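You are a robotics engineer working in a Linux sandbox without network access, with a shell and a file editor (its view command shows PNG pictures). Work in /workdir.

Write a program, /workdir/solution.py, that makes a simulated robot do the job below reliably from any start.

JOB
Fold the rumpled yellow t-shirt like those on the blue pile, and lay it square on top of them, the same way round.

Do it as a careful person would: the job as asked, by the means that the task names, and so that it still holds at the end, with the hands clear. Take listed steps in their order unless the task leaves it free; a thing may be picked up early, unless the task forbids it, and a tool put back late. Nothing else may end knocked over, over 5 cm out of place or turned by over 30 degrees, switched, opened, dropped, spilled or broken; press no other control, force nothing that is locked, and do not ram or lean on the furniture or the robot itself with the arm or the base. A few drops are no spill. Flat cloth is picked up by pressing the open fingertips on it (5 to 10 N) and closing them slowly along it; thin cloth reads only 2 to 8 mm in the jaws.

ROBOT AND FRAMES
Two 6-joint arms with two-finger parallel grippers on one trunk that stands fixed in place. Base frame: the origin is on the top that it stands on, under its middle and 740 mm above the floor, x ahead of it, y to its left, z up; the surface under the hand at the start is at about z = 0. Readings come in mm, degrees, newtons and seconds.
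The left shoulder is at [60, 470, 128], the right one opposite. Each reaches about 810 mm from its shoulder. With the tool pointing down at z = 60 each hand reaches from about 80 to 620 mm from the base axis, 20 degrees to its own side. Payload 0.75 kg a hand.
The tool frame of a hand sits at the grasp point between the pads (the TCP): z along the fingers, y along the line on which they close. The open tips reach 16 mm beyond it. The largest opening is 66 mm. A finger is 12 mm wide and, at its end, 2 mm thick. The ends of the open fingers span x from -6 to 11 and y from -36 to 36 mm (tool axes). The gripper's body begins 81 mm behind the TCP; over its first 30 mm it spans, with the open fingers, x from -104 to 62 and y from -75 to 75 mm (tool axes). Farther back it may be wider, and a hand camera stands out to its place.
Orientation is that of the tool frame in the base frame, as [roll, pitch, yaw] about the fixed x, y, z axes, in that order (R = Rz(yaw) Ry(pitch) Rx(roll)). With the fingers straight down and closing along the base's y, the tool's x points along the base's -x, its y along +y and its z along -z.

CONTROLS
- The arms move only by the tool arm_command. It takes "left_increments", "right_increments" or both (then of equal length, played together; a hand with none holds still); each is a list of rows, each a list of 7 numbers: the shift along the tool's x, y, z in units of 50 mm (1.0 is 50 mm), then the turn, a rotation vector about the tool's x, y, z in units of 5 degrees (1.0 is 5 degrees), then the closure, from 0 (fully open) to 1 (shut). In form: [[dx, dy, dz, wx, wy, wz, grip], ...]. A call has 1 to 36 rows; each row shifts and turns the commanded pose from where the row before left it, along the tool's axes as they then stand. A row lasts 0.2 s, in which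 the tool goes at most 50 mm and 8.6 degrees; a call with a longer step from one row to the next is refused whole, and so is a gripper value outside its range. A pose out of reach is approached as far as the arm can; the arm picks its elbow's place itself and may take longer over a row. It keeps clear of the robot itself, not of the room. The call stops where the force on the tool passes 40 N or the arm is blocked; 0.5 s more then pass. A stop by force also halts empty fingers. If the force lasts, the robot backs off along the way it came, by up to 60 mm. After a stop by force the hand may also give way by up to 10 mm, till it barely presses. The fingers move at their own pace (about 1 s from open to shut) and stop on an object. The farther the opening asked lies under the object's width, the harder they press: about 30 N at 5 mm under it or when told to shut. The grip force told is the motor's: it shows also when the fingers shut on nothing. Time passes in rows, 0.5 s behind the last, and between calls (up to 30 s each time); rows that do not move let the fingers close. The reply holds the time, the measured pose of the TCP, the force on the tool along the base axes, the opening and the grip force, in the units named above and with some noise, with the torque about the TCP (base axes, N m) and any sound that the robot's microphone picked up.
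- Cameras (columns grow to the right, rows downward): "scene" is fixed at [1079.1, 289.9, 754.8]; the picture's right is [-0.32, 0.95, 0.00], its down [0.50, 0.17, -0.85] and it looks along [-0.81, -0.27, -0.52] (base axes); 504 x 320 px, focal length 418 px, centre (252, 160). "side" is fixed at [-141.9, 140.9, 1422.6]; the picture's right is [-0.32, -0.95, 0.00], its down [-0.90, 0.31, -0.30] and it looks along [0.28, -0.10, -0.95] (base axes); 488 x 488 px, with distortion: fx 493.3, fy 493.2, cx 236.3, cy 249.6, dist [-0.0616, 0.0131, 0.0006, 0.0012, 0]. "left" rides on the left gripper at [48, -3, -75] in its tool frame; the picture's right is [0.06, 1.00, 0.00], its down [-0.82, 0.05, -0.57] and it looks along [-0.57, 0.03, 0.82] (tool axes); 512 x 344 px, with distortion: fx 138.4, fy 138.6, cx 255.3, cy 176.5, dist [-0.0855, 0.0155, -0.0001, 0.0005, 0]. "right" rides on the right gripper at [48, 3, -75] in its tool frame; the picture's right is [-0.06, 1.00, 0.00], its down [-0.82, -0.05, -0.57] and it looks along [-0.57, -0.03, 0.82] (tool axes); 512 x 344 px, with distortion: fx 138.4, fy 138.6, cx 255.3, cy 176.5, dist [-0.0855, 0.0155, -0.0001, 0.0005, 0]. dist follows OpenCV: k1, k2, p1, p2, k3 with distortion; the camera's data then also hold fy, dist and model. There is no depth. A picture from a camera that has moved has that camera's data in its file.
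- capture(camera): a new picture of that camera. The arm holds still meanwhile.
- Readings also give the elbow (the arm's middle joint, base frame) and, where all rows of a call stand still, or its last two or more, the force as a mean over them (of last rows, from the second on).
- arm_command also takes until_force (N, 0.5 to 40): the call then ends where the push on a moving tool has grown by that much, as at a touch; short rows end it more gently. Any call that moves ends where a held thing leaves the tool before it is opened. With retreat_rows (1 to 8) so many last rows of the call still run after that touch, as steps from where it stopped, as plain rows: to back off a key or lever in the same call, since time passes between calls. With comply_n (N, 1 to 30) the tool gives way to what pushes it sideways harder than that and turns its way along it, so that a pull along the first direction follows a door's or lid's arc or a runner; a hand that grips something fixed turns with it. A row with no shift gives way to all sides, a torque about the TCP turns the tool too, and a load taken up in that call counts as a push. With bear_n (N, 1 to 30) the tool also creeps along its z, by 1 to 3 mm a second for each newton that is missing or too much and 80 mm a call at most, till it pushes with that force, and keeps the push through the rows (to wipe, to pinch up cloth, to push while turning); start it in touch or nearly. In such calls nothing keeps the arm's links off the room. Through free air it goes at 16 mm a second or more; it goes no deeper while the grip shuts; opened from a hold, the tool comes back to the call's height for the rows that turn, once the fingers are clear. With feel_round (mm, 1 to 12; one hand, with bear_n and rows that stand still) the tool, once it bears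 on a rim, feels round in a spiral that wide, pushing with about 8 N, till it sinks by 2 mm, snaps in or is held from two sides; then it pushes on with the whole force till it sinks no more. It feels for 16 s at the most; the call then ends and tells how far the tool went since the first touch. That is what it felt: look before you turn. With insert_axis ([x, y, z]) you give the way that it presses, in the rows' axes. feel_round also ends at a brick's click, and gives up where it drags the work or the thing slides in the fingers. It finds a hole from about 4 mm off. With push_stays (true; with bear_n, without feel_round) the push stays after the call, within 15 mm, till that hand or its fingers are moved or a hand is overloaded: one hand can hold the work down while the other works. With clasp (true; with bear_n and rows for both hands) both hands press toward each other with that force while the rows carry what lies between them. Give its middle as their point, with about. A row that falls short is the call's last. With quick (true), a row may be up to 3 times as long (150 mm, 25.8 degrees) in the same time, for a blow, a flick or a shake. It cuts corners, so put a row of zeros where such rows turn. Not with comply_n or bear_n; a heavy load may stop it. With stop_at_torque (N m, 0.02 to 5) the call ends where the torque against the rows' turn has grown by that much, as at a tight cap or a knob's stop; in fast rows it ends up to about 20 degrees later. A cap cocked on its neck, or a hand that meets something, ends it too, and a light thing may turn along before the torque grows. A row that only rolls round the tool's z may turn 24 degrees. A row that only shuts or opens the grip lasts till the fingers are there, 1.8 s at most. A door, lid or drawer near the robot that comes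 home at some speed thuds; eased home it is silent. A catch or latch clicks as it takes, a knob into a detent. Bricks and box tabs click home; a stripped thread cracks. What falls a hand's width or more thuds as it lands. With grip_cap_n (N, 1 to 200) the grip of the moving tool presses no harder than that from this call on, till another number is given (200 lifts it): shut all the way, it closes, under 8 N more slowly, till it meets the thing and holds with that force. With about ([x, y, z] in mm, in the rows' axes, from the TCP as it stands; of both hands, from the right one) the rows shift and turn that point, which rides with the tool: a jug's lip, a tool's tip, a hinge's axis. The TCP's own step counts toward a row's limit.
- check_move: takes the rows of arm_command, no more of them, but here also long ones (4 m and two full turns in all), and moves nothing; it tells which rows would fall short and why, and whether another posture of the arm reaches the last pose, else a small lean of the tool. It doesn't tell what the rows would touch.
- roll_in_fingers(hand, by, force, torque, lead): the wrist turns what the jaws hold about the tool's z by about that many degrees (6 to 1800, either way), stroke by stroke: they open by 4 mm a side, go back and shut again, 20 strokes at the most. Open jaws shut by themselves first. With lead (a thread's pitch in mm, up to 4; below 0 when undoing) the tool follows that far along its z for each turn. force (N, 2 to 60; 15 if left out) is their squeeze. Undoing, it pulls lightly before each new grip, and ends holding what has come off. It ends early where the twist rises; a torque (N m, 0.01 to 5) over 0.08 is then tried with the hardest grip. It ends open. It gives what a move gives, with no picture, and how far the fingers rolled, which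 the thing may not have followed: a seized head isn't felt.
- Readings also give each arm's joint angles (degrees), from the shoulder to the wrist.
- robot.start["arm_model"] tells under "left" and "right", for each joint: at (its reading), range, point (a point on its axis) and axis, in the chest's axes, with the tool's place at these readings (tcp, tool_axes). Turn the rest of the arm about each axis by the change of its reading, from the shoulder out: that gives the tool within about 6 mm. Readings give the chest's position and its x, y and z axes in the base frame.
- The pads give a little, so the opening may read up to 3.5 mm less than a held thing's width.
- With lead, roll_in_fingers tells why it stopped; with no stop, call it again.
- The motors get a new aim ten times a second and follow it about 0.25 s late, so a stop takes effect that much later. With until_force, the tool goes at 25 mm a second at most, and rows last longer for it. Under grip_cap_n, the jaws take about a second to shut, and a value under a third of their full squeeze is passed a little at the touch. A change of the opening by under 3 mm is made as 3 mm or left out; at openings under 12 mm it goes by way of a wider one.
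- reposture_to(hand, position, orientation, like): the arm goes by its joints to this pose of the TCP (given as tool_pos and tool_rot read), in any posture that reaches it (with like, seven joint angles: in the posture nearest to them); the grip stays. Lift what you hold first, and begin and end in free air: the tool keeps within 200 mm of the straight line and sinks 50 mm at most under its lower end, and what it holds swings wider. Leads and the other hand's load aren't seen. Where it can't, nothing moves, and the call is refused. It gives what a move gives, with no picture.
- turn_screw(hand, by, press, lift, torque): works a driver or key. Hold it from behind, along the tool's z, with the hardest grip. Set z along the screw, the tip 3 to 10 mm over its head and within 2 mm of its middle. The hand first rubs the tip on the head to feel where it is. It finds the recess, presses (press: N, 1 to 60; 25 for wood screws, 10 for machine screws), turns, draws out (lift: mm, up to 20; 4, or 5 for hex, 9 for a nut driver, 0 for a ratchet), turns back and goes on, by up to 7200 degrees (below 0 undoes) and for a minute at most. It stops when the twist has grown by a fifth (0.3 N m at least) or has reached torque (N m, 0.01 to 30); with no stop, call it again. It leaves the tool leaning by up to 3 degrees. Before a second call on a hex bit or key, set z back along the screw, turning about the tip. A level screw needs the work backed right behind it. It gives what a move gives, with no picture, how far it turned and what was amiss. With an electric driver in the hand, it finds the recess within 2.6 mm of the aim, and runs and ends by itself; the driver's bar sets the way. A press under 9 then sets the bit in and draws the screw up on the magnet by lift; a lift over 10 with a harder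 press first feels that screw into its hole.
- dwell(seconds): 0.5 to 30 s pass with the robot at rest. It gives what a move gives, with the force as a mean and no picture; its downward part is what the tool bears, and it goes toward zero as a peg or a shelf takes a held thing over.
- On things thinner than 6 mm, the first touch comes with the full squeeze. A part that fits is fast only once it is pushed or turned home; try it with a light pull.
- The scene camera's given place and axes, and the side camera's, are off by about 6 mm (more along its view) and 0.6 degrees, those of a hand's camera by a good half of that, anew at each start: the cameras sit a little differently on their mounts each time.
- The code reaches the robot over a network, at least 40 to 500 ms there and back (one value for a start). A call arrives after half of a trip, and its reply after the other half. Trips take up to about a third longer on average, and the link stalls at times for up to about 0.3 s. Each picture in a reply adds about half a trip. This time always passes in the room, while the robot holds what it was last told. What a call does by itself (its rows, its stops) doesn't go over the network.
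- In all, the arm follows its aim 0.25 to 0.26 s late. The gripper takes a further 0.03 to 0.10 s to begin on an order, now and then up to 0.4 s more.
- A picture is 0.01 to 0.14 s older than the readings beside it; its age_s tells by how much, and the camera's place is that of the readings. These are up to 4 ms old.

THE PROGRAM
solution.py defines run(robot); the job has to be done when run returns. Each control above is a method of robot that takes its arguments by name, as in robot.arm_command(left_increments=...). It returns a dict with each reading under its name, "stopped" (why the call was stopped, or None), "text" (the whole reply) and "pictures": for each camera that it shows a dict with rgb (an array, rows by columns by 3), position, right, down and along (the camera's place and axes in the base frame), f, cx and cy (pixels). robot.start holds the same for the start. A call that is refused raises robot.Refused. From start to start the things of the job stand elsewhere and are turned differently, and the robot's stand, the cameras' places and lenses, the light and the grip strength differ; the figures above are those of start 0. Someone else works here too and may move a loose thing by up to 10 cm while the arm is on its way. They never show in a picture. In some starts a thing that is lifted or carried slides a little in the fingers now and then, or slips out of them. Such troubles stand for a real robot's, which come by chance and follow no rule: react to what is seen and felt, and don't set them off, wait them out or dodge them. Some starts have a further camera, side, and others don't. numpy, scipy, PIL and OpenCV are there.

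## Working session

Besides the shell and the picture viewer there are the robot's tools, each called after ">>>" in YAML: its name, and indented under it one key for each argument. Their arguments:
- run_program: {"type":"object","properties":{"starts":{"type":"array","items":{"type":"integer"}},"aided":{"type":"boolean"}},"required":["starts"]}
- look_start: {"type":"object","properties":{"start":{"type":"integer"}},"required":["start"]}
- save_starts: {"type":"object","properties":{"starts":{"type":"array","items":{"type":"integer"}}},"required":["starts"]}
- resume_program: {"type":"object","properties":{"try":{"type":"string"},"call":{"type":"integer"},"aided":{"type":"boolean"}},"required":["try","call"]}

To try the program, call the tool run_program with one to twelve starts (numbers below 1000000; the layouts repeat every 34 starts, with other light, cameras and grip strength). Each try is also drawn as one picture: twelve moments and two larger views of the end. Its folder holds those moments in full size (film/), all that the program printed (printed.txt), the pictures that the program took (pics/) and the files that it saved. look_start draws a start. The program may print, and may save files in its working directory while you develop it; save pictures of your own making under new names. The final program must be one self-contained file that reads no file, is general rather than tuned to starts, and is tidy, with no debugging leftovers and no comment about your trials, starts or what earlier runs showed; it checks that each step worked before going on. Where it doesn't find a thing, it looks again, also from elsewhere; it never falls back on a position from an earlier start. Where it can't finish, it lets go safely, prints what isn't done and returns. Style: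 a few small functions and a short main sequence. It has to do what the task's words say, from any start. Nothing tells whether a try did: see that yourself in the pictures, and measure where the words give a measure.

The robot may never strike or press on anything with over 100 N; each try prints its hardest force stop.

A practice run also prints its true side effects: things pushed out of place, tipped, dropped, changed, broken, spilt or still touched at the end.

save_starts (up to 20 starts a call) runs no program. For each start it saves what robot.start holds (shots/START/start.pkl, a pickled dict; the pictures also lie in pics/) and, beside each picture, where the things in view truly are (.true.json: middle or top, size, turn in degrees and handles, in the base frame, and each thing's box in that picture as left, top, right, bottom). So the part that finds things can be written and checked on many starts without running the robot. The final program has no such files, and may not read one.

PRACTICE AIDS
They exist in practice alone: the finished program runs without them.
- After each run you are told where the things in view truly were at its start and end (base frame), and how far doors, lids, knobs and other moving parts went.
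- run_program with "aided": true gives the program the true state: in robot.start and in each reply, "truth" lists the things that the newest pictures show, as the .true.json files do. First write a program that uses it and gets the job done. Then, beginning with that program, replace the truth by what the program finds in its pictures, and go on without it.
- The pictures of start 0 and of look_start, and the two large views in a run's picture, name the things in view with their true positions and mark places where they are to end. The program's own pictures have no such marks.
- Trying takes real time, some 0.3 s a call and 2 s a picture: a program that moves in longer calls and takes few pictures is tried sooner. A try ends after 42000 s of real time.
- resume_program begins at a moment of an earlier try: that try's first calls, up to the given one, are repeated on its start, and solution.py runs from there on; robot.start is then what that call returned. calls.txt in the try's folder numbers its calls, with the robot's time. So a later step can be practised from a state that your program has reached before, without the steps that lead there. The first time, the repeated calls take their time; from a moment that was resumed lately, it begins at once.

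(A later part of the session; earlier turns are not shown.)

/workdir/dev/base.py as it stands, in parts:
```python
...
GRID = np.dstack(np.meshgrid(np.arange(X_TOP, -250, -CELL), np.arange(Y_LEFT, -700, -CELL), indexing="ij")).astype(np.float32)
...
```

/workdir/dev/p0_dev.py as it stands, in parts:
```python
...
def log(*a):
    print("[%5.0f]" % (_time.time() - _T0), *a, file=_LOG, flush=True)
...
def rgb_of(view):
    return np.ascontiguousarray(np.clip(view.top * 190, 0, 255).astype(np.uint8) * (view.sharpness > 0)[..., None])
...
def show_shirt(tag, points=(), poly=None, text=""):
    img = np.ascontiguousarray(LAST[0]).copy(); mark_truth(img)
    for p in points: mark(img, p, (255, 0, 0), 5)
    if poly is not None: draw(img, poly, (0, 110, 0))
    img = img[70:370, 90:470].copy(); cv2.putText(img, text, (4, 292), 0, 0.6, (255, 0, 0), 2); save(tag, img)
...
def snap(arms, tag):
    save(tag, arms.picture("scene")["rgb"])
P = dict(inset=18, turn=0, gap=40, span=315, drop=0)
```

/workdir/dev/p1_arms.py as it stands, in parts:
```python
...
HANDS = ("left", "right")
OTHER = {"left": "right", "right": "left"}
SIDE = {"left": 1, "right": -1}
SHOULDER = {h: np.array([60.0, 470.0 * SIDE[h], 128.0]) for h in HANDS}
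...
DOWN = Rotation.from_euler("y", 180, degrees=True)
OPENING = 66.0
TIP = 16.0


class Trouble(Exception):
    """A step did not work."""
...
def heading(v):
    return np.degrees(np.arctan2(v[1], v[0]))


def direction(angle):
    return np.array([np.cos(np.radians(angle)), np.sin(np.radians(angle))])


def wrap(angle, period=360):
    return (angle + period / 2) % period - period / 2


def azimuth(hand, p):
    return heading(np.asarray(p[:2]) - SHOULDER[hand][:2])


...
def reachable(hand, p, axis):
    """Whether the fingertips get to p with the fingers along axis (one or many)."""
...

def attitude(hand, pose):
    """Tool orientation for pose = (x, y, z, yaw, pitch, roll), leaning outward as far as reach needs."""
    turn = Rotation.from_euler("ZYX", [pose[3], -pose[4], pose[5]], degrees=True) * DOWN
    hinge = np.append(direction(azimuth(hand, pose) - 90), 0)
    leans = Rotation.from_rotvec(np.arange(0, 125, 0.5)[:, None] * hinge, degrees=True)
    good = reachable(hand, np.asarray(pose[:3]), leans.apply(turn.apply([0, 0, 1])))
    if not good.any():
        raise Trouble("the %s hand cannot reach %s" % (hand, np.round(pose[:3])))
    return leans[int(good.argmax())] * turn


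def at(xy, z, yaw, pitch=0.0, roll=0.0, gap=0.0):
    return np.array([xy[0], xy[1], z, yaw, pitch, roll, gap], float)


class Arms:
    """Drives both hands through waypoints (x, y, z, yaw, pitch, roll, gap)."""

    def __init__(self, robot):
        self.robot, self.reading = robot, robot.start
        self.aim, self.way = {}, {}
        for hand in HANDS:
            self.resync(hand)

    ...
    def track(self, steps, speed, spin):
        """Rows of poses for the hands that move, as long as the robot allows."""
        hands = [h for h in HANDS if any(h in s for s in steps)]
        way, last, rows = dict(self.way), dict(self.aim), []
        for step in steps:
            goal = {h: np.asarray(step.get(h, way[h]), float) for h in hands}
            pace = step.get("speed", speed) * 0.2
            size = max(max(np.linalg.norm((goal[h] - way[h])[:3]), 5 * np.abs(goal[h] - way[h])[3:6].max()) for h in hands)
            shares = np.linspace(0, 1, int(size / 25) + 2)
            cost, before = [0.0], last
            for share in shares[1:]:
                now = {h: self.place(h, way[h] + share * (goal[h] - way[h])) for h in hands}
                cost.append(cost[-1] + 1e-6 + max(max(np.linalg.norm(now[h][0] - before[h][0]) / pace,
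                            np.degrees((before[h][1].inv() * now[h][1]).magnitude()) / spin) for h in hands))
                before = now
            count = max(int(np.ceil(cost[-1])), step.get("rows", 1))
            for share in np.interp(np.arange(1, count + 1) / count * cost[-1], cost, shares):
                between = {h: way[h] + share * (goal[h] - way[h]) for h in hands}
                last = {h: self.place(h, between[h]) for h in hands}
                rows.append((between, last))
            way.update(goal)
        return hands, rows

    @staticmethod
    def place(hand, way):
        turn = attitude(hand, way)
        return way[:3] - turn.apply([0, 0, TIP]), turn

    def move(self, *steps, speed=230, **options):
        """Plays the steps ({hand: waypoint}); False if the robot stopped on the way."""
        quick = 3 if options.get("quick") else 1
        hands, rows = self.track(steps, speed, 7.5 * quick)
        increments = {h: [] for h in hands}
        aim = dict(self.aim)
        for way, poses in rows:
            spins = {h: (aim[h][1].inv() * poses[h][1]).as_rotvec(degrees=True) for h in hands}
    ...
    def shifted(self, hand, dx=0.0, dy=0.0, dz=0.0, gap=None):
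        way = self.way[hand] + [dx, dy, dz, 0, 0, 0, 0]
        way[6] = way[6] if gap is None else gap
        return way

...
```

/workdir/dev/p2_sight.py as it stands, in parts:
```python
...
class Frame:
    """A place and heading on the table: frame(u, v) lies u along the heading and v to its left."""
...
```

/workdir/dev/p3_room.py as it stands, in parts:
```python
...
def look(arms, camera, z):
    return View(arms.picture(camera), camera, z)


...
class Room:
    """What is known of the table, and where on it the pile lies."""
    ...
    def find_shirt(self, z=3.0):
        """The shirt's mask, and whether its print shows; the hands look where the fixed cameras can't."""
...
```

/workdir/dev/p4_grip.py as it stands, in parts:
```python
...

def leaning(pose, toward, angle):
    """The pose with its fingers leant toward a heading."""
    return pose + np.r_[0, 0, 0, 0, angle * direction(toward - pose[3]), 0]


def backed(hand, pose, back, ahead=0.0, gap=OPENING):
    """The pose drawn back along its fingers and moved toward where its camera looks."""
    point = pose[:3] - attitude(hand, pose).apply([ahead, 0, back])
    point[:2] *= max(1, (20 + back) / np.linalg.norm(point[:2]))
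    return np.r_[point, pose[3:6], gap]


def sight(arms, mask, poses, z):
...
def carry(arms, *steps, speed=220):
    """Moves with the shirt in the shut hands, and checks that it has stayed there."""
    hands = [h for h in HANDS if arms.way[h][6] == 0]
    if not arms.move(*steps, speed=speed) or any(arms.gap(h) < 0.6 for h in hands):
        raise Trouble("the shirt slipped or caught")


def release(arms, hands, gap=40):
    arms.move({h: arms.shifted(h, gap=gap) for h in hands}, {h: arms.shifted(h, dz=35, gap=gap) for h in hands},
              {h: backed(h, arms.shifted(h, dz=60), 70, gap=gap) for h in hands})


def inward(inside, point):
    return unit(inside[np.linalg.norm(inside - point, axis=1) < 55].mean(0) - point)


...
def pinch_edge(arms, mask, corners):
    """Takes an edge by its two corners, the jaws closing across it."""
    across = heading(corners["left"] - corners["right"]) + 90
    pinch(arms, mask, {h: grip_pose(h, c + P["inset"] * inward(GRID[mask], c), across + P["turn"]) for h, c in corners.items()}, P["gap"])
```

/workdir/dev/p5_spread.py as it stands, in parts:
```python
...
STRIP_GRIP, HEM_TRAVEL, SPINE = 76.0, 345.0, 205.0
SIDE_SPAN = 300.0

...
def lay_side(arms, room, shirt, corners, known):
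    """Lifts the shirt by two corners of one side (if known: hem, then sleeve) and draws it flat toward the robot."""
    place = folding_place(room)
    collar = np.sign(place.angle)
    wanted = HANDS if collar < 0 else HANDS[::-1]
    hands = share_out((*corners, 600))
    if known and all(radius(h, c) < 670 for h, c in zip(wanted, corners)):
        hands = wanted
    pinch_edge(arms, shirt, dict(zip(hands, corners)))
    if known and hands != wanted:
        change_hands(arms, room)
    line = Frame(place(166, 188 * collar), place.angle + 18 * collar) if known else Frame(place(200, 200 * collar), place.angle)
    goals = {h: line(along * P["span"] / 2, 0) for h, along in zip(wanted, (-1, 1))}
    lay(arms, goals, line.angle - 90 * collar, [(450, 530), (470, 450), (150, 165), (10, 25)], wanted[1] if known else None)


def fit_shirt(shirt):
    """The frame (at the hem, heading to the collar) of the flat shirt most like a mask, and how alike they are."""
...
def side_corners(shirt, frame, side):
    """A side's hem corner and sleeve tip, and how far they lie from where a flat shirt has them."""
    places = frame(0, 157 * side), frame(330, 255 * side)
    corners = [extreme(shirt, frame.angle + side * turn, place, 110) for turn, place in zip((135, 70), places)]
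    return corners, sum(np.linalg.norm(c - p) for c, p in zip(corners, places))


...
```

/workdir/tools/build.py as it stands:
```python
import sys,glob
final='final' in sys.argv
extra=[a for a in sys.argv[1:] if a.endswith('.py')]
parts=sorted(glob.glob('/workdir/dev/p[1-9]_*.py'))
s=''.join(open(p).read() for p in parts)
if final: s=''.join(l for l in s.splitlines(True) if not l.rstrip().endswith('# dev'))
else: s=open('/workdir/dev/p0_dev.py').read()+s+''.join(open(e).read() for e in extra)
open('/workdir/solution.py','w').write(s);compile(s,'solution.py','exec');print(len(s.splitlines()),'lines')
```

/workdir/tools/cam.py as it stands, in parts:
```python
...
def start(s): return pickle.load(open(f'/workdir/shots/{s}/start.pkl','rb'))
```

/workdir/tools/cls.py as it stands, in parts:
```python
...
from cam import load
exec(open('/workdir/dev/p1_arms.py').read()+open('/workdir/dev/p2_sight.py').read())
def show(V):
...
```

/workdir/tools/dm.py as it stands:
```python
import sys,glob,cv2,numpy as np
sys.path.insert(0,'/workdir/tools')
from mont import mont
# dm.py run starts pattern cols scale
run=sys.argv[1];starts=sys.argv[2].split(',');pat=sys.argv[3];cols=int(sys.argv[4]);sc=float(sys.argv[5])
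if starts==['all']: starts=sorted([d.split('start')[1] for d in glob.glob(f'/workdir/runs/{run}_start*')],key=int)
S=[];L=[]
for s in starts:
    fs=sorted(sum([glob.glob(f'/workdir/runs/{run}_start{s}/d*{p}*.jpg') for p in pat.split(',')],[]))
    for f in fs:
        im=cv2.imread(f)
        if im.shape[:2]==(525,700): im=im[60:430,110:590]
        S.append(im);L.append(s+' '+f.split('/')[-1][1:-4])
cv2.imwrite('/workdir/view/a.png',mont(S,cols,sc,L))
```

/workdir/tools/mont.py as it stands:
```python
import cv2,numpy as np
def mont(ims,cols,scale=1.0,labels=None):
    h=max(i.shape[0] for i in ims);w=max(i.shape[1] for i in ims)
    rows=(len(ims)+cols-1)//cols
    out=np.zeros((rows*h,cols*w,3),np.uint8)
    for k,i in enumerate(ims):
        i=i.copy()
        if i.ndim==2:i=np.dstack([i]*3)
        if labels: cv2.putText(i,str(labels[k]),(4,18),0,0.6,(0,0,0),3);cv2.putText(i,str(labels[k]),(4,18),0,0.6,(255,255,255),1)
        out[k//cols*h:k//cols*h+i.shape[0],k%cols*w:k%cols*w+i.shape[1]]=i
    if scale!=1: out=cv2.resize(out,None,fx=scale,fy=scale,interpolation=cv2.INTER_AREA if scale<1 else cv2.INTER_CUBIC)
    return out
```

View /workdir/view/a.png

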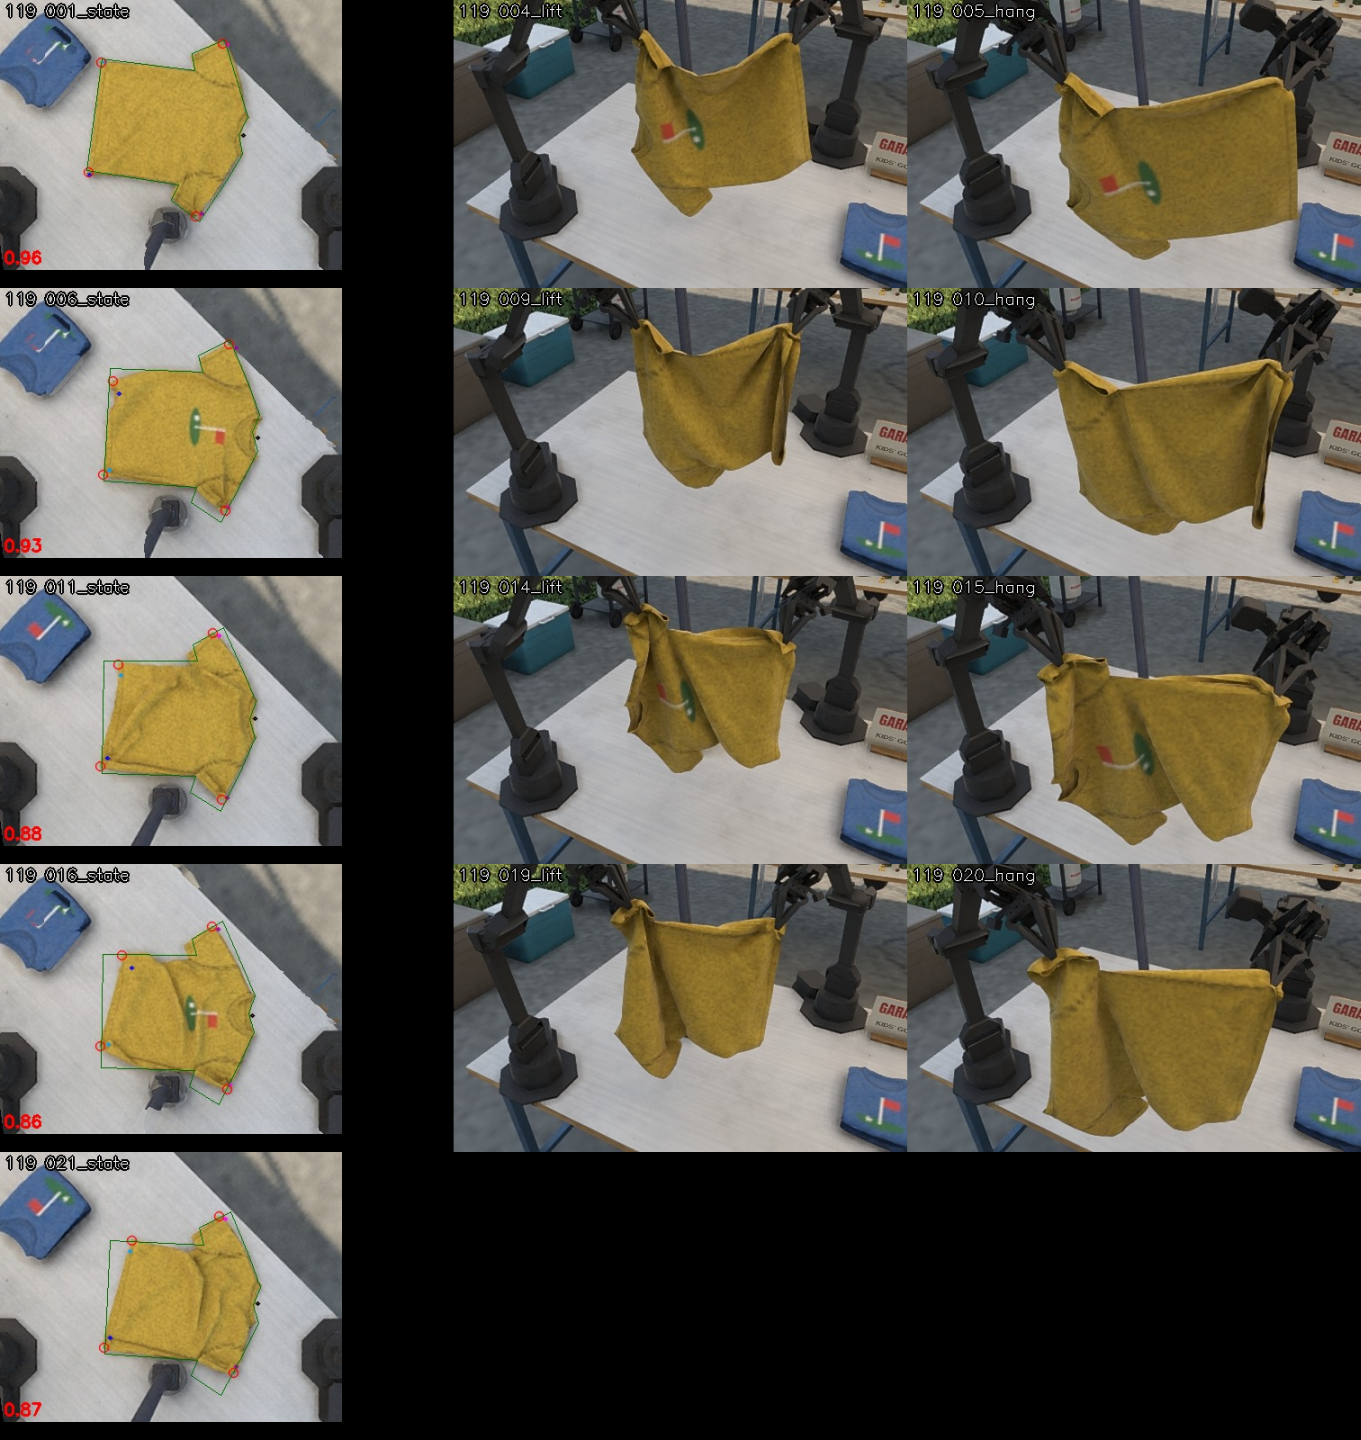

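```bash
cd /workdir
cat > dev/e32.py <<'E'

def run(robot):
    try:
        arms = Arms(robot); room = Room(arms)
        shirt, face_up = room.find_shirt(); frame, likeness = fit_shirt(shirt)
        corners = side_corners(shirt, frame, np.sign(frame.axes[1, 0]))[0]
        pinch_edge(arms, shirt, dict(zip(HANDS, corners)))
        line = Frame((62, 9), -108)
        yaws = {h: line.angle + 180 * (h == "right") for h in HANDS}
        def poses(out, z, lat=0, drop=0, span=315, lag=0):
            while True:
                step = {h: at(line(lat - SIDE[h] * span / 2, out + lag * SIDE[h] / 2), z - drop * SIDE[h] / 2, yaws[h]) for h in HANDS}
                if all(np.linalg.norm(step[h][:3] - SHOULDER[h]) < 745 for h in HANDS): return step
                out -= 10
        base = [(470, 450), (150, 165), (10, 25)]
        V = [("base", base, 200),
             ("stops", [(470, 450), (370, 380), (295, 305), (215, 225), (10, 25)], 0),
             ("lat65", [(470, 450, -65), (150, 165, -22), (10, 25)], 200),
             ("lat130", [(470, 450, -130), (150, 165, -44), (10, 25)], 200),
             ("steep", [(470, 450), (360, 290), (150, 165), (10, 25)], 200),
             ("steeplat", [(470, 450, -70), (360, 290, -70), (150, 165, -25), (10, 25)], 200),
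             ("drop40", [(470, 430, 0, 40), (150, 150, 0, 40), (10, 25)], 200),
             ("raise40", [(470, 470, 0, -40), (150, 175, 0, -20), (10, 25)], 200),
             ("fast", base, 500),
             ("lag", [(470, 450), (330, 300, 0, 0, 315, 80), (150, 165), (10, 25)], 200),
             ("wide", [(470, 450, 0, 0, 332), (150, 165, 0, 0, 332), (10, 25)], 200),
             ("base", base, 200)]
        carry(arms, {h: arms.shifted(h, dz=110) for h in HANDS}, poses(225, 530))
        for name, path, speed in V:
            log("variant", name)
            carry(arms, poses(450, 520, *path[0][2:]), {"rows": 2})
            if speed: arms.move(*(poses(*p) for p in path), speed=speed, **({"quick": True} if speed > 240 else {}))
            else:
                for p in path: snap(arms, "stop"); arms.move(poses(*p), speed=200)
            LAST[0] = rgb_of(look(arms, "side", 3)); show_shirt("laid", text=name)
            carry(arms, poses(200, 240))
    except Exception: log(_tb.format_exc()); print("crash")
E
python tools/build.py dev/e32.py
```

```text
1045 lines
```

>>> resume_program:
  try: "008_start119"
  call: 39
  aided: true

```text
start 119: the program ran to its end; ended at 285 s after 80 calls; force stops 0; side effects: sale tee is still touched; picture: runs/032_start119/film.png
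truly, at the start (base frame, mm): yellow t-shirt middle [202.0, 60.0, 28.0], its own corners (two of the hem, then the upper outer ends) [[222.0, -2.0, 2.0], [278.0, 71.0, 2.0], [284.0, 111.0, 1.0], [158.0, -23.0, 1.0]], the middle of its top edge [162.0, 154.0, 2.0], 20% lying open; folded blue t-shirt middle [441.0, 344.0, 31.0], turned 46.0 degrees; folded blue t-shirt middle [448.0, 349.0, 10.0], turned 44.0 degrees; sale sign middle [262.0, 587.0, 71.0], turned 45.0 degrees
truly, at the end (base frame, mm): yellow t-shirt middle [287.0, -73.0, 81.0], its own corners (two of the hem, then the upper outer ends) [[351.0, 155.0, 2.0], [299.0, 97.0, 238.0], [197.0, -211.0, 230.0], [462.0, -185.0, 3.0]], the middle of its top edge [210.0, -246.0, 16.0], 48% lying open; folded blue t-shirt middle [441.0, 344.0, 31.0], turned 46.0 degrees; folded blue t-shirt middle [448.0, 349.0, 10.0], turned 44.0 degrees
```

```bash
cd /workdir; grep -v "saved\|plan\|merged" runs/032_start119/log.txt | cut -c1-160 | tail -n +10 | grep -v " t=" ; python tools/dm.py 032 all stop 3 1; cp view/a.png view/b.png; python tools/dm.py 032 all laid 4 1
```

```text
[   20] truth [[141.0, 227.0, 12.0], [453.0, 186.0, 2.0], [503.0, -155.0, -3.0], [33.0, -86.0, 14.0]] [250.0, -200.0, 3.0] 0.95 16.0
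[   20] sight {'left': array([-5. , -2.5]), 'right': array([ -7.5, -15. ])}
[   71] closed {'left': 3.2, 'right': 3.8}
[  100] variant base
[  159] truth [[395.0, 171.0, 2.0], [124.0, 163.0, 29.0], [19.0, -160.0, 22.0], [462.0, -178.0, 4.0]] [212.0, -240.0, 2.0] 0.92 52.0
[  177] variant stops
[  290] truth [[397.0, 169.0, 2.0], [126.0, 163.0, 30.0], [15.0, -156.0, 20.0], [460.0, -181.0, 5.0]] [207.0, -239.0, 2.0] 0.92 53.0
[  311] variant lat65
[  375] truth [[391.0, 180.0, 2.0], [123.0, 165.0, 31.0], [17.0, -159.0, 23.0], [441.0, -141.0, 1.0]] [214.0, -234.0, 2.0] 0.92 53.0
[  392] variant lat130
[  454] truth [[379.0, 205.0, 3.0], [125.0, 162.0, 27.0], [19.0, -154.0, 25.0], [460.0, -132.0, 4.0]] [221.0, -216.0, 2.0] 0.9 50.0
[  472] variant steep
[  530] truth [[400.0, 171.0, 2.0], [127.0, 161.0, 30.0], [18.0, -158.0, 24.0], [462.0, -178.0, 9.0]] [211.0, -240.0, 2.0] 0.92 52.0
[  549] variant steeplat
[  612] truth [[398.0, 182.0, 2.0], [126.0, 160.0, 30.0], [20.0, -154.0, 21.0], [455.0, -144.0, 1.0]] [217.0, -231.0, 2.0] 0.91 52.0
[  630] variant drop40
[  695] truth [[403.0, 166.0, 2.0], [129.0, 160.0, 25.0], [20.0, -157.0, 22.0], [465.0, -186.0, 3.0]] [210.0, -245.0, 2.0] 0.93 47.0
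[  710] variant raise40
[  760] truth [[344.0, 166.0, 2.0], [126.0, 159.0, 29.0], [15.0, -157.0, 24.0], [456.0, -150.0, 1.0]] [213.0, -232.0, 2.0] 0.89 51.0
[  772] variant fast
[  809] truth [[399.0, 168.0, 2.0], [128.0, 158.0, 28.0], [20.0, -157.0, 27.0], [466.0, -182.0, 0.0]] [212.0, -244.0, 2.0] 0.93 51.0
[  824] variant lag
[  868] truth [[400.0, 165.0, 2.0], [128.0, 158.0, 25.0], [15.0, -155.0, 25.0], [464.0, -186.0, 1.0]] [207.0, -244.0, 2.0] 0.93 48.0
[  880] variant wide
[  926] truth [[395.0, 165.0, 2.0], [124.0, 157.0, 29.0], [12.0, -156.0, 21.0], [463.0, -185.0, 2.0]] [206.0, -245.0, 2.0] 0.93 51.0
[  943] variant base
[  995] truth [[348.0, 153.0, 2.0], [127.0, 162.0, 27.0], [13.0, -156.0, 23.0], [463.0, -185.0, 3.0]] [205.0, -244.0, 2.0] 0.9 49.0
```

View /workdir/view/a.png

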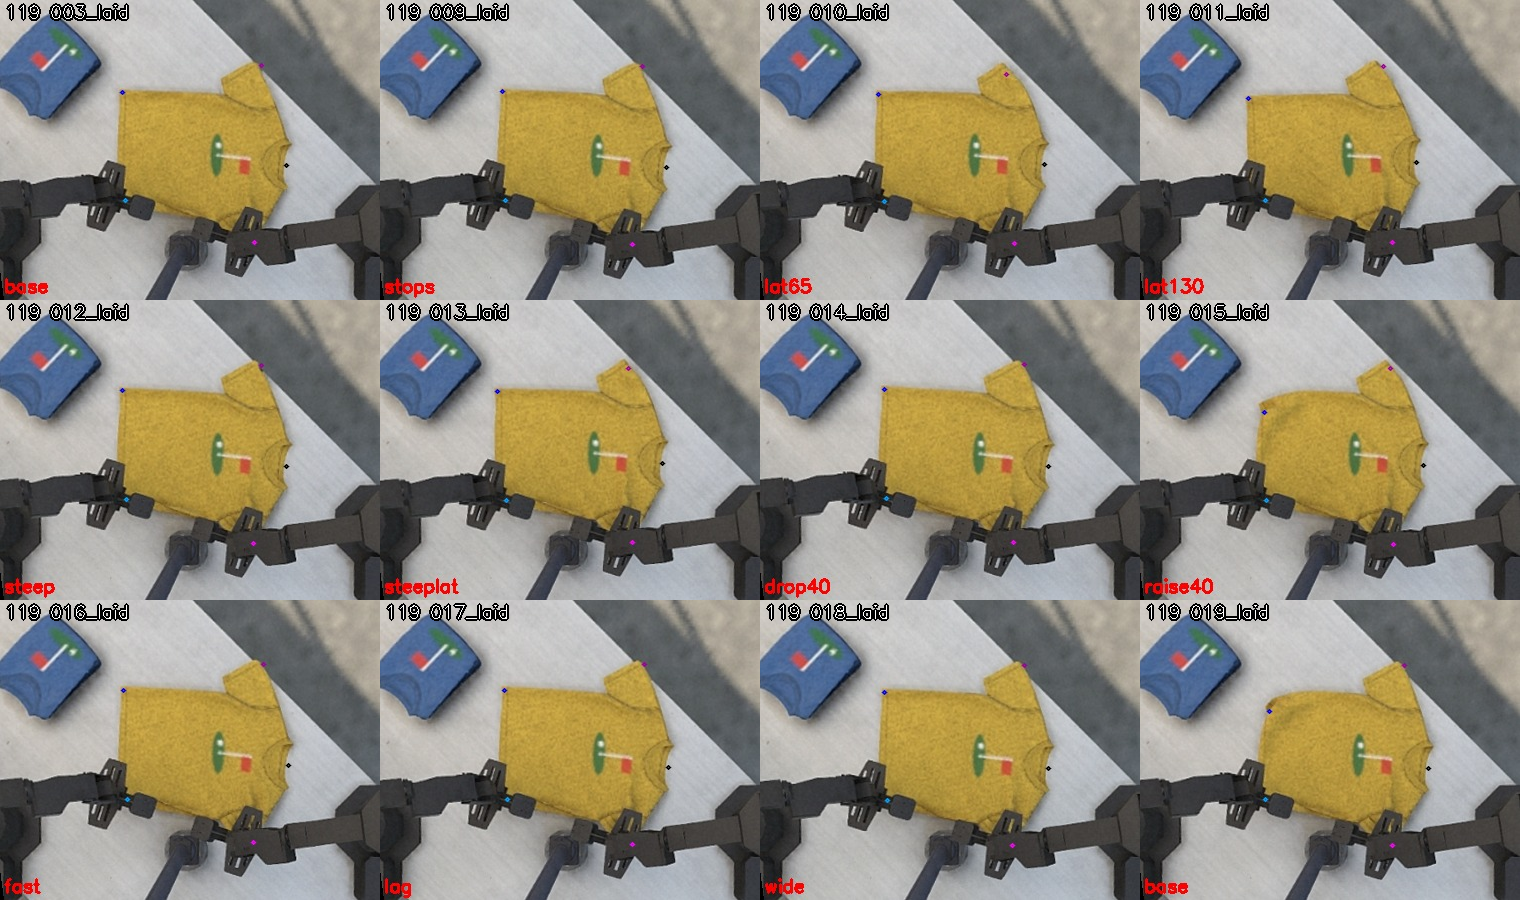

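View /workdir/view/b.png

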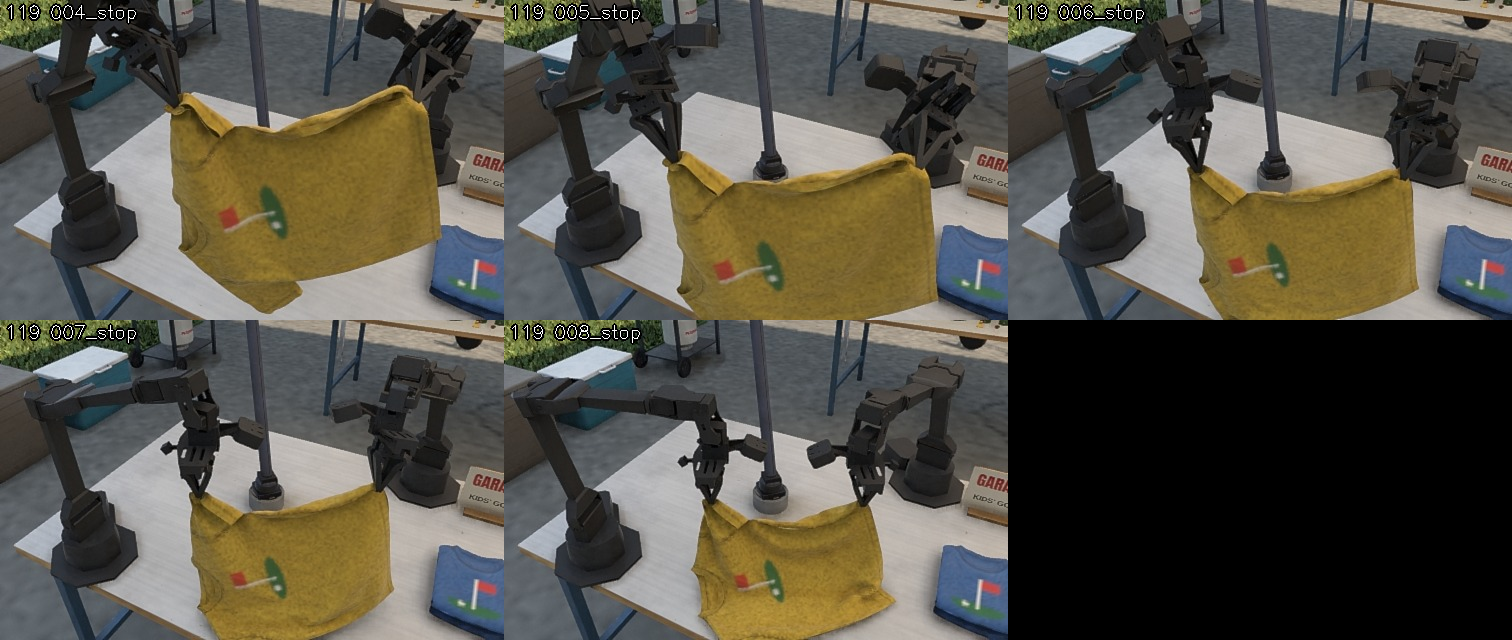

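```bash
cd /workdir
cat > tools/ed.py <<'E'
def sub(f,a,b):
    f='/workdir/dev/'+f; s=open(f).read(); assert s.count(a)==1,(f,a[:60],s.count(a)); open(f,'w').write(s.replace(a,b))
def func(f,name,new):
    """replace a top-level def/class (or method if name starts with spaces)"""
    import re
    f='/workdir/dev/'+f; s=open(f).read(); ind=name[:len(name)-len(name.lstrip())]; name=name.strip()
    m=re.search(r'^%s(def|class) %s\b.*?(?=\n+(?:%s)\S|\n*\Z)'%(ind,name,'|'.join(' '*k for k in range(0,len(ind)+1,4))),s,re.S|re.M); assert m,name
    open(f,'w').write(s[:m.start()]+new.strip('\n')+s[m.end():])
E
python - <<'E'
import sys; sys.path.insert(0,'tools')
from ed import *
func('p1_arms.py','attitude','''
def attitude(hand, pose):
    """Tool orientation for pose = (x, y, z, yaw, pitch, roll): turned clear of the mast, leant out as far as reach needs."""
    inner, from_mast = -SIDE[hand], max(np.linalg.norm(pose[:2]), 60)
    most = 180 + inner * heading(pose) - np.degrees(np.arcsin(55 / from_mast)) + 2 * max(from_mast - 140, 0)
    turn = Rotation.from_euler("ZYX", [inner * min(inner * pose[3], most), -pose[4], pose[5]], degrees=True) * DOWN
    hinge = np.append(direction(azimuth(hand, pose) - 90), 0)
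    leans = Rotation.from_rotvec(np.arange(0, 125, 0.5)[:, None] * hinge, degrees=True)
    good = reachable(hand, np.asarray(pose[:3]), leans.apply(turn.apply([0, 0, 1])))
    if not good.any():
        raise Trouble("the %s hand cannot reach %s" % (hand, np.round(pose[:3])))
    return leans[int(good.argmax())] * turn
''')
sub('p1_arms.py','''class Arms:''','''def leaning(pose, toward, angle):
    """The pose with its fingers leant toward a heading."""
    return pose + np.r_[0, 0, 0, 0, angle * direction(toward - pose[3]), 0]


def room_between(places):
    """Millimetres between the bodies of the two hands."""
    left, right = (places[h][0] + places[h][1].apply(BODY[:, :3]) for h in HANDS)
    return (np.linalg.norm(left[:, None] - right, axis=2) - BODY[:, 3:] - BODY[:, 3]).min()


class Arms:''')
sub('p1_arms.py','''TIP = 16.0
''','''TIP = 16.0
BODY = np.array([(-95, 0, -108, 28), (-50, 0, -125, 28), (0, 50, -95, 26), (0, -50, -95, 26),
                 (45, 0, -80, 20), (0, 0, -145, 40), (0, 0, -200, 42)], float)
''')
sub('p1_arms.py','now = {h: self.place(h, way[h] + share * (goal[h] - way[h])) for h in hands}','now = self.places({h: way[h] + share * (goal[h] - way[h]) for h in hands})')
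sub('p1_arms.py','last = {h: self.place(h, between[h]) for h in hands}','last = self.places(between)')
sub('p1_arms.py','''    @staticmethod
    def place(hand, way):
        turn = attitude(hand, way)
        return way[:3] - turn.apply([0, 0, TIP]), turn
''','''    def places(self, ways):
        """The tools' positions and orientations at the waypoints, leant apart where the hands would meet."""
        both = {**self.way, **ways}
        for lean in range(45):
            turns = {h: attitude(h, leaning(way, heading(both[OTHER[h]] - way), lean)) for h, way in ways.items()}
            places = {h: (ways[h][:3] - turn.apply([0, 0, TIP]), turn) for h, turn in turns.items()}
            if room_between({**self.aim, **places}) > 18:
                return places
        raise Trouble("the hands would meet")
''')
func('p4_grip.py','leaning','@@')
sub('p4_grip.py','@@\n\n\n','')
sub('p4_grip.py','c + P["inset"] * inward(GRID[mask], c), across + P["turn"]) for h, c in corners.items()}, P["gap"])','c + 18 * inward(GRID[mask], c), across) for h, c in corners.items()}, 40)')
func('p5_spread.py','lay','''
def lay(arms, goals, away, path, lower=None):
    """Hangs the shirt from both hands, draws it along a path of (distance from the goals, height) and lets go."""
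    middle = (goals["left"] + goals["right"]) / 2
    turn = wrap(heading(goals["left"] - goals["right"]) - heading(arms.way["left"] - arms.way["right"]))
    yaws = {h: azimuth(h, goals[h]) + np.clip(wrap(arms.way[h][3] + turn - azimuth(h, goals[h])), -90, 90) for h in HANDS}

    def poses(out, z, share=1.0):
        while True:
            step = {h: at(middle + (goals[h] - middle) * share + direction(away) * out, z - 30 * (h == lower and z > 100), yaws[h]) for h in HANDS}
            if out <= 0 or all(np.linalg.norm(step[h][:3] - SHOULDER[h]) < 745 for h in HANDS):
                return step
            out -= 10

    carry(arms, {h: arms.shifted(h, dz=max(0, 110 - arms.way[h][2])) for h in HANDS}, poses(path[0][0] / 2, path[0][1], 0.97))
    carry(arms, poses(*path[0]), {"rows": 2})
    snap(arms, "hang")  # dev
    carry(arms, *(poses(*p) for p in path[1:]), speed=240)
    release(arms, HANDS)
''')
sub('p5_spread.py','P["span"]','SIDE_SPAN')
sub('p5_spread.py','SIDE_SPAN = 300.0','SIDE_SPAN = 320.0')
sub('p5_spread.py','[(450, 530), (470, 450), (150, 165), (10, 25)], wanted[1]','[(450, 530), (470, 450), (350, 300), (150, 170), (10, 25)], wanted[0]')
sub('p5_spread.py','Frame(place(166, 188 * collar), place.angle + 18 * collar) if known else Frame(place(200, 200 * collar), place.angle)','Frame(place(162, 178 * collar), place.angle + 16 * collar) if known else Frame(place(200, 185 * collar), place.angle)')
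E
python tools/build.py; for n in 0 3 4; do python tools/sim.py $n 2>&1 | tail -12; done; cat dev/exp17.py
```

```text
1022 lines
 span 504.0011904450547
 state 0.988 up excess 3 off wanted/other 6 8 [ 224. -189.] 85.0
 state 0.988 down excess 3 off wanted/other 8 6 [ 224. -189.] 85.0
 strip [422. 182.] [243.  21.] 85.2363510131836
 pile [ 414. -370.] [ 414. -370.] 46 None None
 pile [ 258. -214.] [ 258. -214.] 46 None None
 packet [226. 183.] [249. 123.] 84.2894058227539
 straddled {'left': 7.0, 'right': 7.0}
 laid [2. 0.] [208. 186.] 0 {}
 pile [ 417. -367.] [ 422. -364.] 46 None None
The shirt is folded and lies on the pile.
0 t=242
 state 0.187 down excess 58080 off wanted/other 359 358 [205.  12.] -109.0
 span 443.8035725024725
 span 504.12437076657835
 state 0.993 up excess -3 off wanted/other 6 4 [263. 100.] -95.0
 state 0.993 down excess -3 off wanted/other 4 6 [263. 100.] -95.0
 strip [423. 182.] [ 245. -109.] 264.4724578857422
 pile [118. 204.] [118. 204.] -179 None None
 packet [226. 184.] [ 233. -209.] 264.89783477783203
 straddled {'left': 7.0, 'right': 7.0}
 laid [-1. -0.] [223. 185.] 0 {}
The shirt is folded and lies on the pile.
3 t=205
 state 0.993 down excess 0 off wanted/other 7 5 [224. 188.] -85.0
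 merged 1 [2.5 0. ]
 strip [423. 182.] [243. -22.] 275.4923243522644
 pile [513. 414.] [513. 414.] 136 None None
 pile [301. 187.] [301. 187.] 136 None None
 merged 1 [ 7.5 -2.5]
 packet [224. 181.] [ 256. -123.] 274.76364183425903
 straddled {'left': 7.0, 'right': 7.0}
 laid [-2.  0.] [207. 185.] 0 {}
 pile [521. 409.] [521. 409.] 136 None None
The shirt is folded and lies on the pile.
4 t=232

def main(robot):
    arms = Arms(robot); note_truth(robot.start)
    home, cdir, nn = np.array([444., 346]), direction(135), direction(45)
    push(arms, "left", home, -nn, 190, 8); arms.move(AWAY); side(arms, "upPile", 41.); log(TRUTH["pile"])
    pile = np.array(TRUTH["pile"]["centre"][:2]); cdir = direction(TRUTH["pile"]["yaw"] + 90); nn = direction(TRUTH["pile"]["yaw"])
    a = unit([-21., -205]); n = np.array([-a[1], a[0]]); edge = np.array([266., -4])
    V = {"left": 82., "right": -82.}; yaw = heading(n)
    def W(c, turn, z, gap=0, roll=0):
        return {h: at(c + direction(yaw + turn) * V[h], z, yaw + turn, pitch=-12 * np.sign(V[h]), roll=roll, gap=gap) for h in HANDS}
    g = edge + a * 12
    straddle(arms, {h: (edge + n * V[h], a, yaw, -12 * np.sign(V[h])) for h in HANDS})
    turn = wrap(heading(-cdir) - heading(a)); end = pile - cdir * 92
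    arms.move(W(g + a * 20, 0, 80), W(g + a * 80, 0, 180), W(g + a * 80, 0, 270), speed=170)
    arms.move(W(end + cdir * 200, turn, 270), speed=150); scene(arms, "hang")
    arms.move(W(end + cdir * 205, turn, 240), W(end + cdir * 120, turn, 180), W(end + cdir * 45, turn, 112), W(end, turn, 60), speed=130); scene(arms, "lay")
    release(arms, HANDS, 36)
    arms.move(AWAY); side(arms, "flip", 55.); scene(arms, "flip"); log(TRUTH["pile"])
    pile = np.array(TRUTH["pile"]["centre"][:2])
    push(arms, "left", pile, nn, (home - pile) @ nn, 30)
    arms.move({"left": at((150, -50), 300, -80, gap=40)}); scene(arms, "end"); side(arms, "end", 60.)
    log(TRUTH["shirt"], TRUTH["pile"])
```

>>> resume_program:
  try: "008_start119"
  call: 39
  aided: true

```text
start 119: the program ran to its end; ended at 393 s after 154 calls; force stops 1, the hardest at 40 N; side effects: none; picture: runs/033_start119/film.png
truly, at the start (base frame, mm): yellow t-shirt middle [202.0, 60.0, 28.0], its own corners (two of the hem, then the upper outer ends) [[222.0, -2.0, 2.0], [278.0, 71.0, 2.0], [284.0, 111.0, 1.0], [158.0, -23.0, 1.0]], the middle of its top edge [162.0, 154.0, 2.0], 20% lying open; folded blue t-shirt middle [441.0, 344.0, 31.0], turned 46.0 degrees; folded blue t-shirt middle [448.0, 349.0, 10.0], turned 44.0 degrees; sale sign middle [262.0, 587.0, 71.0], turned 45.0 degrees
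truly, at the end (base frame, mm): yellow t-shirt middle [253.0, -38.0, 26.0], its own corners (two of the hem, then the upper outer ends) [[330.0, -174.0, 5.0], [332.0, -118.0, 16.0], [337.0, 57.0, 4.0], [181.0, -92.0, 1.0]], the middle of its top edge [260.0, 5.0, 5.0], 26% lying open; sale sign middle [262.0, 587.0, 71.0], turned 45.0 degrees; folded blue t-shirt middle [434.0, 326.0, 31.0], turned 44.0 degrees; folded blue t-shirt middle [430.0, 323.0, 10.0], turned 42.0 degrees
Not done: the shirt slipped or caught.
```

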